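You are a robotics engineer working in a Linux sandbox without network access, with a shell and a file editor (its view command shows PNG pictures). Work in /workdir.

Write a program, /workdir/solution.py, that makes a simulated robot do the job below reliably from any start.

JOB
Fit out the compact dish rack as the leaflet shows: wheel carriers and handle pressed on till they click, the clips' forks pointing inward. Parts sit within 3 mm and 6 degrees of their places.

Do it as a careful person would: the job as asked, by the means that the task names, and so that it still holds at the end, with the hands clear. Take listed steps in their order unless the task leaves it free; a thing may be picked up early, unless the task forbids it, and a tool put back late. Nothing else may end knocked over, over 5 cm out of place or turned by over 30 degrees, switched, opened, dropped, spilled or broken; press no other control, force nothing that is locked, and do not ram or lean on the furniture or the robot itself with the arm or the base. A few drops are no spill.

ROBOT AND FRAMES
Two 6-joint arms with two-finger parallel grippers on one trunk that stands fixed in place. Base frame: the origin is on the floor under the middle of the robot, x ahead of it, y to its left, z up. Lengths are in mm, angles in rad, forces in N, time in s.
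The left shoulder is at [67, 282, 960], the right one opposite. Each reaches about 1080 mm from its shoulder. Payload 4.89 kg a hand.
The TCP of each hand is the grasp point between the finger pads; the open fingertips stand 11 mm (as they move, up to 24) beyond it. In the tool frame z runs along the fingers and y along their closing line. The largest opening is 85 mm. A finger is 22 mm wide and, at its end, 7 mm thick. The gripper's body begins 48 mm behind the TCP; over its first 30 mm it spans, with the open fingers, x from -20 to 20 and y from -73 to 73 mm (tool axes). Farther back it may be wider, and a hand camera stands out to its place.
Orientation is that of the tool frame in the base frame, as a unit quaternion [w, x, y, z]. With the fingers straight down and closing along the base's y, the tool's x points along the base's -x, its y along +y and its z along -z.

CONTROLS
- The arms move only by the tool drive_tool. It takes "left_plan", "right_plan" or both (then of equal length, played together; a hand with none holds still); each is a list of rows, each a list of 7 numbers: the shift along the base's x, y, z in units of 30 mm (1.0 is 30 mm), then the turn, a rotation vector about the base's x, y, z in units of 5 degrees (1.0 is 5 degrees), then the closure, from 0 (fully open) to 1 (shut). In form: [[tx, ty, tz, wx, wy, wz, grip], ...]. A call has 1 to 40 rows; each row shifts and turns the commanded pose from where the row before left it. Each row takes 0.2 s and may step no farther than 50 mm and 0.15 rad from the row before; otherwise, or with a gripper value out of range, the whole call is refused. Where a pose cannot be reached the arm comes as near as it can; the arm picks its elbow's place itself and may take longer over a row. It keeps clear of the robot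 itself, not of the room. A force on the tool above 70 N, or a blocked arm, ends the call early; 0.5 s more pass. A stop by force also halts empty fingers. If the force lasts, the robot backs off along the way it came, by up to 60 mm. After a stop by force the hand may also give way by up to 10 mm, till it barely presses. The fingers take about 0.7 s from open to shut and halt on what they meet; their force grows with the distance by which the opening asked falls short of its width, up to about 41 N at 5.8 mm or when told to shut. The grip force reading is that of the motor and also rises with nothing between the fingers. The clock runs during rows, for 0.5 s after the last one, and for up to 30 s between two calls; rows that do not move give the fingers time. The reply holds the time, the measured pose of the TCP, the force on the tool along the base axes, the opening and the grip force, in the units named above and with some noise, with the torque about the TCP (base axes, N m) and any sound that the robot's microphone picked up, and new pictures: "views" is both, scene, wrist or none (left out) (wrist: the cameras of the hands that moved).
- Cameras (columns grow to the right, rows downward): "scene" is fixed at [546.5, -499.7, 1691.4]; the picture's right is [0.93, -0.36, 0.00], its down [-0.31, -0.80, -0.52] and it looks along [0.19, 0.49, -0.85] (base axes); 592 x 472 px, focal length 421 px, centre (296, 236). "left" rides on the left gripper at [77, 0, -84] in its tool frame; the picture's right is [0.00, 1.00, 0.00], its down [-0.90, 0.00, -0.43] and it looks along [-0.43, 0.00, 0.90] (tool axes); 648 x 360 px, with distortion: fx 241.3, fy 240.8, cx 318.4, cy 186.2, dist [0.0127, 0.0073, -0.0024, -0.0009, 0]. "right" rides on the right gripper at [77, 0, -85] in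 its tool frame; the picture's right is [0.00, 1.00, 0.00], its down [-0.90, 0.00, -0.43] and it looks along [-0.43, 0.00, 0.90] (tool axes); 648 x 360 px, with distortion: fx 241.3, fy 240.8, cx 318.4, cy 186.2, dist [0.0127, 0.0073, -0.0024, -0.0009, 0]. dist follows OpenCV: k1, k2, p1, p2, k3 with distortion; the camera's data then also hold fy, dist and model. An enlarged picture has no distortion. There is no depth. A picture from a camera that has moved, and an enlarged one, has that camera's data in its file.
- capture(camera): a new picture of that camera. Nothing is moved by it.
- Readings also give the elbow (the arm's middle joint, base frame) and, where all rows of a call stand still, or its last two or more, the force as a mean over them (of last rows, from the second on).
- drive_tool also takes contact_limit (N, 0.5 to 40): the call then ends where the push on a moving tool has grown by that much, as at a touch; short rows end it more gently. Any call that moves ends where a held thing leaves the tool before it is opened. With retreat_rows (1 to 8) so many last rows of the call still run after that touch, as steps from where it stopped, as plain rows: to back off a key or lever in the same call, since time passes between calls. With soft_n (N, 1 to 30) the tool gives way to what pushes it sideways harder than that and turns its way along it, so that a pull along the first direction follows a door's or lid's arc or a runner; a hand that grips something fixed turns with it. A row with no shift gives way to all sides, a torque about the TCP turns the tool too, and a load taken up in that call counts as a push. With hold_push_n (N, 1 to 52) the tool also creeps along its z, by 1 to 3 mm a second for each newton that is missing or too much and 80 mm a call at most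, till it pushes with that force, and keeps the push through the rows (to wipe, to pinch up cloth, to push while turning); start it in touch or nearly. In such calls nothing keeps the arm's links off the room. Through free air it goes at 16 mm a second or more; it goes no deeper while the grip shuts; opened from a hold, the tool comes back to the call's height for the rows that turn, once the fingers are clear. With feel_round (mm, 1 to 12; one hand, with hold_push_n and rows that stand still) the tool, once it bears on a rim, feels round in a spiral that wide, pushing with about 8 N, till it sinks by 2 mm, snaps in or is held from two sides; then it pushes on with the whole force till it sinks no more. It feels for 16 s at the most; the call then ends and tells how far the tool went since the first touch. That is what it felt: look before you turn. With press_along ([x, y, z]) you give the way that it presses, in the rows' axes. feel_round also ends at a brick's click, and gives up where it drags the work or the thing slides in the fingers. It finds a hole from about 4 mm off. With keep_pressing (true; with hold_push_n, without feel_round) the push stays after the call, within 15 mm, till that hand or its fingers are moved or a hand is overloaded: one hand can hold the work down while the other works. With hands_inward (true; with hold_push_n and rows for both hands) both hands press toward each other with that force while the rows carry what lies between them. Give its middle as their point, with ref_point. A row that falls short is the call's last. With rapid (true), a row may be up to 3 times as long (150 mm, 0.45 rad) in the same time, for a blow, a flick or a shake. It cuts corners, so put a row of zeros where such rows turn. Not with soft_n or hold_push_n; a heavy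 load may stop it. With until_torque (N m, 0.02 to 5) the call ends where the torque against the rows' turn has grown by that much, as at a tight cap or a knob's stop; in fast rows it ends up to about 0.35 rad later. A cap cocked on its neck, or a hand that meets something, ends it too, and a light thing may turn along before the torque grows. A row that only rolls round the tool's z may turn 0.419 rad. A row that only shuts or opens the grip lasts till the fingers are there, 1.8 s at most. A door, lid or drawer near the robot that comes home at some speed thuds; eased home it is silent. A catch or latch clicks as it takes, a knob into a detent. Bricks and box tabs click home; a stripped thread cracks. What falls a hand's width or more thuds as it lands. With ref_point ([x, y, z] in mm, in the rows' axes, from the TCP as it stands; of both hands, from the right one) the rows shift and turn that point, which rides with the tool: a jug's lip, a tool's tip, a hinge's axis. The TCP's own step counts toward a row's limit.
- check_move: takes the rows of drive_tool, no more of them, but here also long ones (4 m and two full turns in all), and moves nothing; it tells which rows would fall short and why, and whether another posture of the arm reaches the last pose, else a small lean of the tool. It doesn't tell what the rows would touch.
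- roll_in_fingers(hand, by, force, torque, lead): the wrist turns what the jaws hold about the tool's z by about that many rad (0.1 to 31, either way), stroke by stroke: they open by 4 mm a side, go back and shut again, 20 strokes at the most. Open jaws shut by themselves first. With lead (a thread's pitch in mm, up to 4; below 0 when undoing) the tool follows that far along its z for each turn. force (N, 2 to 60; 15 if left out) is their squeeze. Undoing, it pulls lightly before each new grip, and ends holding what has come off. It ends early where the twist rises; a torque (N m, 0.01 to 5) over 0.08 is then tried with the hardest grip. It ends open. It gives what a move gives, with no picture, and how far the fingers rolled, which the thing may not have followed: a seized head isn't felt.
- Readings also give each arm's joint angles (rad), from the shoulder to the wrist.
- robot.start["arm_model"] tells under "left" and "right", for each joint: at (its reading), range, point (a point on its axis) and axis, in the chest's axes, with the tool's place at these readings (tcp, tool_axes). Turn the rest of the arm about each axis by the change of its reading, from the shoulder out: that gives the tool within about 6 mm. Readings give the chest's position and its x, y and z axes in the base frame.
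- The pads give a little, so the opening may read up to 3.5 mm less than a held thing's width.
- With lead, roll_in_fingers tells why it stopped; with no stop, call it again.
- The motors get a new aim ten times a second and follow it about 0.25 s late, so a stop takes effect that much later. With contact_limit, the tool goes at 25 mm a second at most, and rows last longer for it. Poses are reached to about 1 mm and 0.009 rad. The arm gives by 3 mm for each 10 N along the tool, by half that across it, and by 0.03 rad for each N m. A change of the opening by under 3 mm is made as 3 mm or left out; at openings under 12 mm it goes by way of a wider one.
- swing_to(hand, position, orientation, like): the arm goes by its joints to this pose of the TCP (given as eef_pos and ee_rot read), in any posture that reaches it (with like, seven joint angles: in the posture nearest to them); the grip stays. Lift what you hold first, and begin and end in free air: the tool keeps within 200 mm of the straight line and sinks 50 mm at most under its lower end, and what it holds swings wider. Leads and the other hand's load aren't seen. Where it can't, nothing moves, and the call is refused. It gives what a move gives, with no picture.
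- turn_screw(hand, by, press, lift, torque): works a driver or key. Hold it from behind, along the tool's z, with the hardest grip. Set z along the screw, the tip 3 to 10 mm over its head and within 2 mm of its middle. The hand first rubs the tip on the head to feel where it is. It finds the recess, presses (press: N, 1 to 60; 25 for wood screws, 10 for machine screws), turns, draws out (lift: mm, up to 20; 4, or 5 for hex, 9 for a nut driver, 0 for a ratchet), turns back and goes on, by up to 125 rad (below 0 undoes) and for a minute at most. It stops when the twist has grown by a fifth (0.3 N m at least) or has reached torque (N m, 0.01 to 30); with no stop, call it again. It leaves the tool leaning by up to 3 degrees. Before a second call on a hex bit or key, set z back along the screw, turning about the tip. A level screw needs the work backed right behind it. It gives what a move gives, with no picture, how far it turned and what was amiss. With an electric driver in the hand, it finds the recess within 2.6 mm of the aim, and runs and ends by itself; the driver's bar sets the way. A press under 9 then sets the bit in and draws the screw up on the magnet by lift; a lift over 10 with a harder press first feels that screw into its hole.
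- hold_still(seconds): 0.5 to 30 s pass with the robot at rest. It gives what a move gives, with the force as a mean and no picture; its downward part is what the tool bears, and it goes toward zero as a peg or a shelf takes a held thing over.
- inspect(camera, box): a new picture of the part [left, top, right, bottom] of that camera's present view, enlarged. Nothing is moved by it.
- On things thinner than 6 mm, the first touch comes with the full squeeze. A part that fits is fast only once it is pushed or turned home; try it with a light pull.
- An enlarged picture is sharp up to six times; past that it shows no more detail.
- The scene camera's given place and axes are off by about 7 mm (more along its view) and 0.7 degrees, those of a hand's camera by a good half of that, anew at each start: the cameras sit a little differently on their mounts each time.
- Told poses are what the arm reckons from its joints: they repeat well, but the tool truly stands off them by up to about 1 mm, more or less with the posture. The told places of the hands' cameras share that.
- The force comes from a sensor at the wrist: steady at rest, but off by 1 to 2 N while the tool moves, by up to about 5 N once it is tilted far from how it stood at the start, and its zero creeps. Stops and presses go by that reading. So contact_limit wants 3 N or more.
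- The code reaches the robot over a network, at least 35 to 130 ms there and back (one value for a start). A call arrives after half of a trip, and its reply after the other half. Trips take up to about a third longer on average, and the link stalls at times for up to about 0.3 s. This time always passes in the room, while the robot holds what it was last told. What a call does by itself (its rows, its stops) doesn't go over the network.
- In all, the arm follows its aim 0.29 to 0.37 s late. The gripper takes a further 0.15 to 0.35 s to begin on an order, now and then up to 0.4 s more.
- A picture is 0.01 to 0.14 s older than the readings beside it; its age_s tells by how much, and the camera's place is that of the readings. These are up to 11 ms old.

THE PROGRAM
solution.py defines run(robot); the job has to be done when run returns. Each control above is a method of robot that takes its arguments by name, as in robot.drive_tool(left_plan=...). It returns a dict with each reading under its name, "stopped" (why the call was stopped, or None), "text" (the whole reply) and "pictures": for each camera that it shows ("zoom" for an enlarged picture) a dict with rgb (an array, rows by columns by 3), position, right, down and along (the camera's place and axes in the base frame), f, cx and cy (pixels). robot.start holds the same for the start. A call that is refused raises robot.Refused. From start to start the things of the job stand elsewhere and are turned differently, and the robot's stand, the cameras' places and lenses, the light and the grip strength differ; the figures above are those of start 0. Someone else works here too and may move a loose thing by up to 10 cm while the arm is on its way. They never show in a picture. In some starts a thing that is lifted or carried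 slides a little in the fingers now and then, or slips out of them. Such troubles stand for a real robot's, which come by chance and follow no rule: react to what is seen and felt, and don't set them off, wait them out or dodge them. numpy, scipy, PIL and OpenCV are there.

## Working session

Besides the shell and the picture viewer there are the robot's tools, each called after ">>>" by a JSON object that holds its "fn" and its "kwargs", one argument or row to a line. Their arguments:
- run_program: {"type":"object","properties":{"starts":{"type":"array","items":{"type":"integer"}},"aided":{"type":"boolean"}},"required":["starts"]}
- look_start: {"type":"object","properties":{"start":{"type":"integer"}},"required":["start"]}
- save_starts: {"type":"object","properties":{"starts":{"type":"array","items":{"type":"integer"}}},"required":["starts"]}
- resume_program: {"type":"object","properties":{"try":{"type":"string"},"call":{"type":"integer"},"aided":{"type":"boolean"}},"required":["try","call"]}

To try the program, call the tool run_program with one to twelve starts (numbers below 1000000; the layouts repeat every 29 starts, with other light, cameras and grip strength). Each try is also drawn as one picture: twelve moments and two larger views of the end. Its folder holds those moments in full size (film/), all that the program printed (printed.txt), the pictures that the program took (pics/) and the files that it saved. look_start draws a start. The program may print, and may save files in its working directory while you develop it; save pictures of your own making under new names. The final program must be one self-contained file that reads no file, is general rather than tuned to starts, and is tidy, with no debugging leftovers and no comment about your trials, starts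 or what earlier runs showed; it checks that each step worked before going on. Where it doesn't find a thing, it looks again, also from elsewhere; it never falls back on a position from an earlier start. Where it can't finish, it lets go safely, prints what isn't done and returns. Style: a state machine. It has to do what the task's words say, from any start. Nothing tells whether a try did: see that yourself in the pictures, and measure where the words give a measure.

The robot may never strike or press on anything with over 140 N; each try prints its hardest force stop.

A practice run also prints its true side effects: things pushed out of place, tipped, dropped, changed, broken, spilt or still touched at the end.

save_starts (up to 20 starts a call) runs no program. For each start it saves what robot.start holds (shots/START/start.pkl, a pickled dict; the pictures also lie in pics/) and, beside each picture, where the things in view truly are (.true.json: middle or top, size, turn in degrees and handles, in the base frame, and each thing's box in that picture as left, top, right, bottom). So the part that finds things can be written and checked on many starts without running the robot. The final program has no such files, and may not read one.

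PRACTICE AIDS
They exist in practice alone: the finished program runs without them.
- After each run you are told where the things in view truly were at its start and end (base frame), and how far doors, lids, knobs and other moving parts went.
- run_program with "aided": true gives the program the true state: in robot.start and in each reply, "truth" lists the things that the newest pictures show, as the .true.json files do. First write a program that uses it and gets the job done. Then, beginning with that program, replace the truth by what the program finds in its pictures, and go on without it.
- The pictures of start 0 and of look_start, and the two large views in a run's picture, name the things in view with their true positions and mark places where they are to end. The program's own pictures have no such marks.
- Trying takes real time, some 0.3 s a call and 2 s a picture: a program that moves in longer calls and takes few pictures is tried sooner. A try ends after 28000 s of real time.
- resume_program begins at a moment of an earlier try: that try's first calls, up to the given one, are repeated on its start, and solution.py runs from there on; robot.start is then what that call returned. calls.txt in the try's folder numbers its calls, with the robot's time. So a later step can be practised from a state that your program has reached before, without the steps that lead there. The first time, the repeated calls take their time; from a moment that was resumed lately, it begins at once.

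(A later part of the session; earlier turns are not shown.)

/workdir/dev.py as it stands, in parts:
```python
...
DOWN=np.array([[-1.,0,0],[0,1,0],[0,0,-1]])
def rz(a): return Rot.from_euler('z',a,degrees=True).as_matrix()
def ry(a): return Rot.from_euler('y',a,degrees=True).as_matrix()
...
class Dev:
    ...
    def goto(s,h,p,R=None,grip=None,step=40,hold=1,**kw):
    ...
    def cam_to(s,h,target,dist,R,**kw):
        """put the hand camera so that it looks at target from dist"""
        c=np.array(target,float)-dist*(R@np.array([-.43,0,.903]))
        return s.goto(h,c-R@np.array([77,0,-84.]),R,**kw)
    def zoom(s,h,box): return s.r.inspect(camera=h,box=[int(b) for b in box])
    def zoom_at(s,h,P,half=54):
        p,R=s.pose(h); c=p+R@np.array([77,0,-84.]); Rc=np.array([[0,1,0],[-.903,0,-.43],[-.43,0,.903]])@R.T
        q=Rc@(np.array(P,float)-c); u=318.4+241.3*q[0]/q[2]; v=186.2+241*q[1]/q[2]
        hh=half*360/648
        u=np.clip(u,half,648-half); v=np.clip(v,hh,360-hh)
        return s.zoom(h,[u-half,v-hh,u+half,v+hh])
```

View /workdir/pics/a.png

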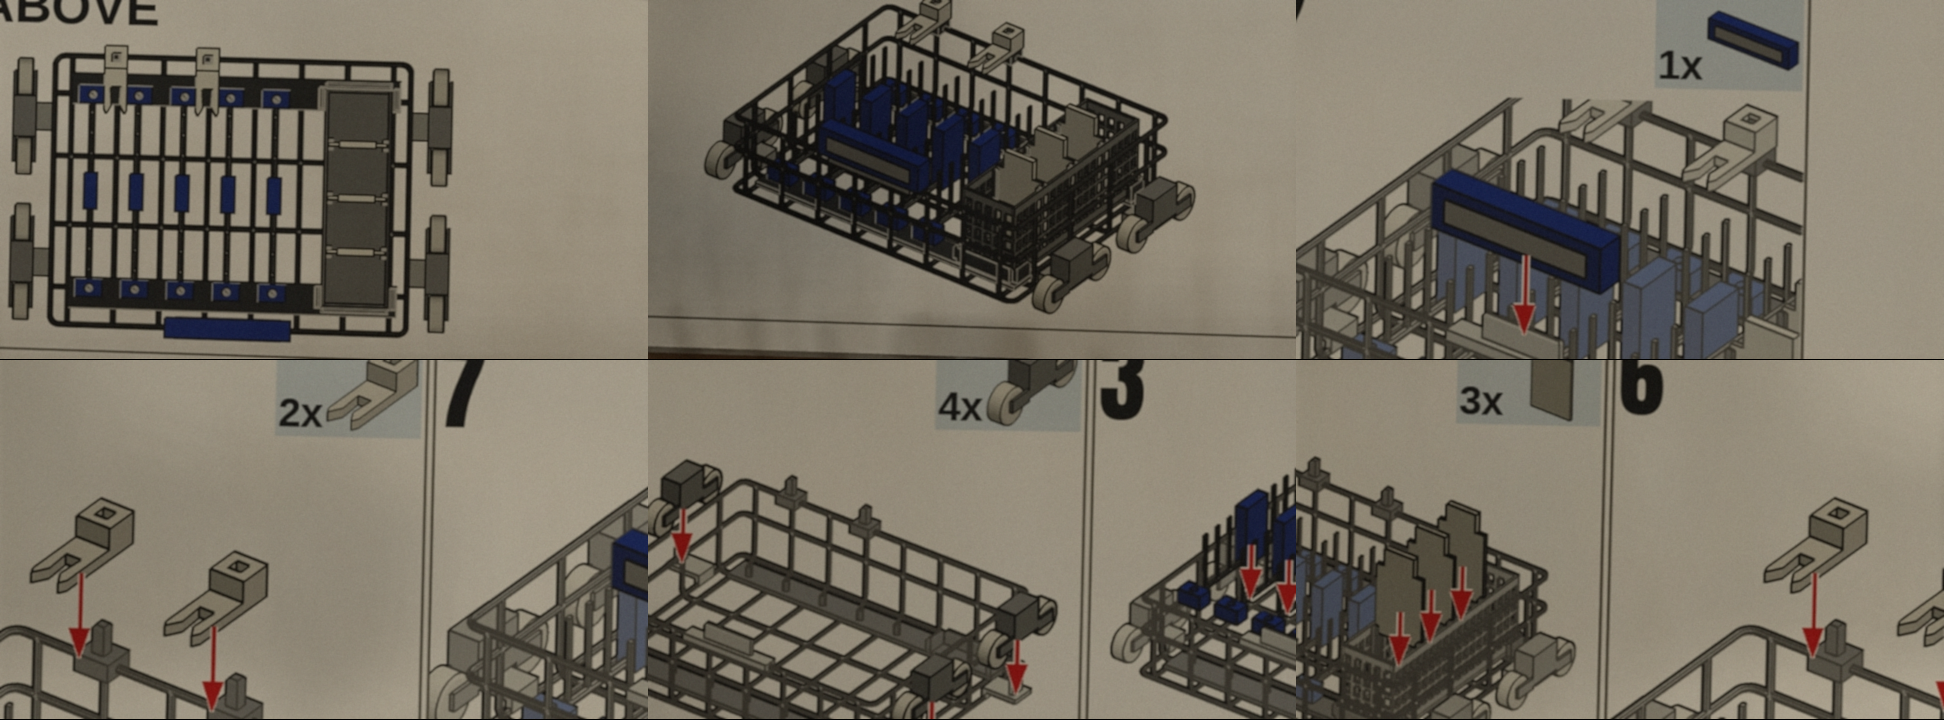

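View /workdir/pics/b.png

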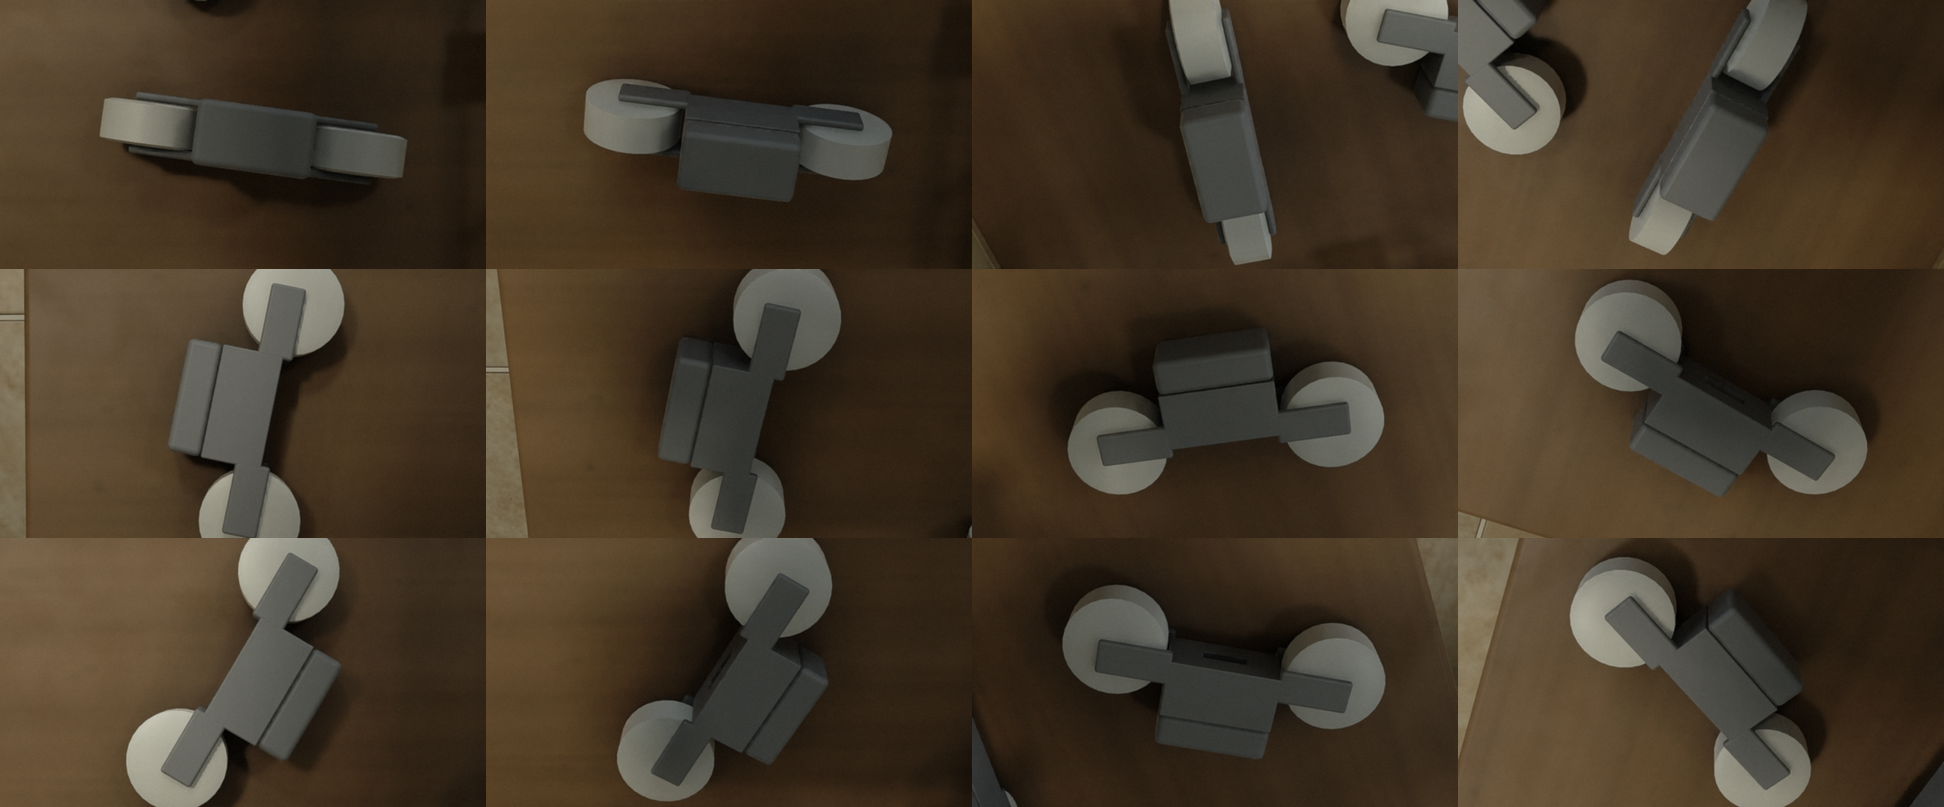

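```bash
cd /workdir; cat > e1.py <<'EOF'
def run(robot):
    D=Dev(robot)
    D.goto('left',[520,480,1100],DOWN)
    C=[760,40,780]
    def quad(h):
        D.zoom(h,[162,20,486,200]); D.zoom(h,[162,110,486,290])
    for R,d in ((ry(25)@DOWN,420),(DOWN,400),(rz(60)@DOWN,400),(rz(110)@ry(10)@DOWN,400),(rz(-40)@ry(5)@DOWN,400)):
        D.cam_to('right',C,d,R)
        D.zoom('right',[130,70,506,290])
    for P in ([680,-150,775],[835,-160,775],[850,-80,770],[670,-80,770],[635,40,835]):
        for R in (ry(20)@DOWN, rz(60)@DOWN, rz(-50)@DOWN):
            D.cam_to('right',P,280,R)
            D.zoom_at('right',P,54)
    P=[609,-54,750]
    for R in (ry(20)@DOWN, rz(40)@DOWN, rz(-40)@DOWN):
        D.cam_to('right',P,280,R); D.zoom_at('right',P,54)
    for P in ([885,-232,800],[921,-364,780]):
        for R in (ry(15)@DOWN, rz(60)@DOWN, rz(-60)@DOWN, ry(-15)@DOWN):
            D.cam_to('right',P,290,R); D.zoom_at('right',P,100)
    D.goto('right',[520,-480,1100],DOWN)
    for R,d in ((ry(25)@DOWN,420),(DOWN,400),(rz(-60)@DOWN,400),(rz(-110)@ry(10)@DOWN,400),(rz(40)@ry(5)@DOWN,400)):
        D.cam_to('left',C,d,R)
        D.zoom('left',[130,70,506,290])
    for P in ([700,230,775],[850,220,775],[885,160,835],[880,80,835],[670,150,770]):
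        for R in (ry(10)@DOWN, rz(-60)@DOWN, rz(50)@DOWN):
            D.cam_to('left',P,280,R)
            D.zoom_at('left',P,54)
    for P,hf in (([649,342,755],70),([782,368,770],105)):
        for R in (ry(25)@DOWN, ry(-10)@DOWN, rz(70)@DOWN, rz(160)@DOWN):
            D.cam_to('left',P,280,R); D.zoom_at('left',P,hf)
EOF
cat dev.py e1.py > solution.py
```

```text
(no output)
```

>>> {"fn": "run_program", "kwargs": {
  "starts": [0],
  "aided": true
}}

```text
start 0: the program ran to its end; ended at 174 s after 120 calls; force stops 0; side effects: none; picture: runs/006_start0/film.png
truly, at the start (base frame, mm): tine row middle [704.0, 398.0, 772.0], turned -4.0 degrees; tine row middle [782.0, 368.0, 772.0], turned 165.0 degrees; tine row middle [1006.0, 211.0, 772.0], turned -3.0 degrees; tine row middle [882.0, 378.0, 772.0], turned 7.0 degrees; tine row middle [955.0, 326.0, 772.0], turned 179.0 degrees; narrow cutlery basket middle [921.0, -364.0, 777.0], turned 109.0 degrees; basket divider middle [885.0, -192.0, 791.0], turned 0.0 degrees; basket divider middle [885.0, -232.0, 791.0], turned 0.0 degrees; basket divider middle [885.0, -269.0, 791.0], turned 0.0 degrees; stem glass clip middle [609.0, -54.0, 749.0], turned 150.0 degrees; stem glass clip middle [1074.0, -176.0, 749.0], turned -117.0 degrees; wheel carrier middle [657.0, -219.0, 750.0], turned -121.0 degrees; wheel carrier middle [690.0, -354.0, 750.0], turned 78.0 degrees; wheel carrier middle [966.0, -50.0, 750.0], turned -2.0 degrees; wheel carrier middle [748.0, -226.0, 763.0], turned -8.0 degrees; rack handle middle [649.0, 342.0, 754.0], turned -101.0 degrees
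truly, at the end (base frame, mm): tine row middle [704.0, 398.0, 772.0], turned -4.0 degrees; tine row middle [782.0, 368.0, 772.0], turned 165.0 degrees; tine row middle [1006.0, 211.0, 772.0], turned -3.0 degrees; tine row middle [882.0, 378.0, 772.0], turned 7.0 degrees; tine row middle [955.0, 326.0, 772.0], turned 179.0 degrees; narrow cutlery basket middle [921.0, -364.0, 777.0], turned 109.0 degrees; basket divider middle [885.0, -192.0, 791.0], turned 0.0 degrees; basket divider middle [885.0, -232.0, 791.0], turned 0.0 degrees; basket divider middle [885.0, -269.0, 791.0], turned 0.0 degrees; stem glass clip middle [609.0, -54.0, 749.0], turned 150.0 degrees; stem glass clip middle [1074.0, -176.0, 749.0], turned -117.0 degrees; wheel carrier middle [657.0, -219.0, 750.0], turned -121.0 degrees; wheel carrier middle [690.0, -354.0, 750.0], turned 78.0 degrees; wheel carrier middle [966.0, -50.0, 750.0], turned -2.0 degrees; wheel carrier middle [748.0, -226.0, 763.0], turned -8.0 degrees; rack handle middle [649.0, 342.0, 754.0], turned -101.0 degrees
[ 0.11  0.44 -0.01] None F [0.0, 0.2, -0.4] w 85.2 t 108.9
goto left [678.3 267.6 943.8] err [ 0.   0.  -0.3] [-0.27 -0.24  0.1 ] None F [-0.2, 0.1, -0.2] w 85.2 t 111.5
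goto left [672.1 196.8 943.8] err [ 1.  -0.6 -0.6] [-0.05  0.1  -0.1 ] None F [0.1, 0.2, -0.2] w 85.2 t 115.3
goto left [836.6 220.  948.8] err [0.1 0.  0.3] [-0.13 -0.13 -0.22] None F [-0.7, -0.2, -0.1] w 85.2 t 117.7
goto left [828.3 257.6 943.8] err [ 0.1  0.  -0.5] [0.   0.   0.25] None F [0.1, -0.1, -0.3] w 85.2 t 120.3
goto left [822.1 186.8 943.8] err [-0.1 -0.5 -0.6] [-0.1   0.21  0.05] None F [-0.4, 0.6, -0.4] w 85.2 t 124.1
goto left [ 871.6  160.  1008.8] err [ -8.6   4.4 -12.5] [ 0.41 -2.06  8.6 ] None F [-0.8, 0.2, -1.1] w 85.2 t 126.1
goto left [ 863.3  197.6 1003.8] err [-1.1  0.3 -0. ] [ 0.04 -0.16  0.16] None F [-0.1, 0.0, -0.5] w 85.2 t 128.8
goto left [ 857.1  126.8 1003.8] err [-1.6 -0.7  0.4] [0.06 0.15 0.05] None F [0.0, 0.2, -0.3] w 85.2 t 132.7
goto left [ 866.6   80.  1008.8] err [-7.4 27.6 -3.1] [ 2.39 -5.85 28.64] None F [-0.7, 0.2, -0.9] w 85.2 t 134.2
goto left [ 858.3  117.6 1003.8] err [ 0.1 -0.5 -0.8] [ 0.35 -0.07 -0.1 ] None F [-0.1, 0.0, -0.5] w 85.2 t 137.7
goto left [ 852.1   46.8 1003.8] err [0.5 0.5 0.3] [ 0.05 -0.1   0.05] None F [-0.2, 0.1, -0.3] w 85.2 t 141.4
goto left [656.6 150.  943.8] err [-0.1  0.2  0.3] [-0.24  0.1  -0.09] None F [0.0, 0.3, -0.9] w 85.2 t 143.9
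goto left [648.3 187.6 938.8] err [ 0.5  0.  -0. ] [0.16 0.04 0.25] None F [-0.2, 0.3, -0.3] w 85.2 t 146.5
goto left [642.1 116.8 938.8] err [ 0.1 -0.4 -0. ] [ 0.31  0.15 -0.2 ] None F [0.2, 0.4, -0.6] w 85.2 t 150.3
goto left [681.  342.  926.4] err [-0.9 -0.3 -0.2] [-0.17  0.18  0.27] None F [-0.5, 0.0, -0.8] w 85.2 t 152.7
goto left [576.9 342.  913.7] err [ 0.1  0.2 -0.2] [ 0.1  -0.44  0.12] None F [0.3, 0.0, -0.7] w 85.2 t 154.7
goto left [634.2 301.2 923.8] err [ 0.8 -1.  -0.5] [-0.16  0.03 -0.11] None F [-0.1, -0.1, -0.1] w 85.2 t 157.5
goto left [689.8 327.2 923.8] err [ 0.   0.1 -0.3] [ 0.11 -0.02 -0.04] None F [0.2, -0.1, -0.6] w 85.2 t 160.9
goto left [814.  368.  941.4] err [ 0.1 -1.3  0.7] [-0.2   0.07  0.16] None F [-0.3, 0.2, -0.8] w 85.2 t 166.1
goto left [709.9 368.  928.7] err [-0.2  0.7  0.4] [ 0.2  -0.1   0.36] None F [0.7, -0.2, -0.3] w 85.2 t 168.1
goto left [767.2 327.2 938.8] err [ 0.3 -0.  -0. ] [-0.13  0.19 -0.36] None F [-0.1, 0.1, -0.4] w 85.2 t 170.9
goto left [822.8 353.2 938.8] err [0.  0.5 0.1] [-0.07  0.25  0.08] None F [0.0, 0.0, -0.9] w 85.2 t 174.3
```

```bash
cd /workdir; ls runs/006_start0/pics/*zoom.png | xargs -n1 basename | cut -c1-3 | tr '\n' ' '
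```

```text
003 006 008 010 013 015 018 020 023 025 028 030 032 035 038 040 043 045 047 050 053 055 058 060 063 065 068 070 072 075 077 081 084 086 088 091 094 096 099 101 103 106 108 110 113 115 117 120 122 124 127 129 131 133 136 138 140 143 145 
```

```bash
cd /workdir; python3 - <<'EOF'
import glob, cv2, numpy as np
from PIL import Image, ImageDraw
def sheet(files,out,cols,scale=1,gain=1.6):
    w,h=int(648*scale),int(360*scale)
    W=Image.new('RGB',(w*cols,h*((len(files)+cols-1)//cols)))
    for j,f in enumerate(files):
        a=np.array(Image.open(f).convert('RGB')).astype(float)
        im=Image.fromarray((255*(a/255)**(1/gain)).astype('uint8')).resize((w,h),Image.LANCZOS)
        ImageDraw.Draw(im).text((3,3),f.split('/')[-1][:3],fill=(255,255,0))
        W.paste(im,(w*(j%cols),h*(j//cols)))
    W.save(out)
open('sheet.py','w').write('''import glob, numpy as np
from PIL import Image, ImageDraw
def sheet(files,out,cols,scale=1,gain=1.5):
    w,h=int(648*scale),int(360*scale)
    W=Image.new('RGB',(w*cols,h*((len(files)+cols-1)//cols)))
    for j,f in enumerate(files):
        a=np.array(Image.open(f).convert('RGB')).astype(float)
        im=Image.fromarray((255*(a/255)**(1/gain)).astype('uint8')); im.thumbnail((w,h),Image.LANCZOS)
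        ImageDraw.Draw(im).text((3,3),f.split('/')[-1][:-4],fill=(255,255,0))
        W.paste(im,(w*(j%cols),h*(j//cols)))
    W.save(out)
if __name__=='__main__':
    import sys
    sheet(sys.argv[4:],sys.argv[1],int(sys.argv[2]),float(sys.argv[3]))
''')
f=sorted(glob.glob('runs/006_start0/pics/*zoom.png'))
sheet(f[5:20],'pics/a.png',3,0.9)
sheet(f[20:31],'pics/b.png',3,0.9)
sheet(f[36:51],'pics/c.png',3,0.9)
sheet(f[51:]+[f[0]],'pics/d.png',3,0.9)
EOF
```

```text
(no output)
```

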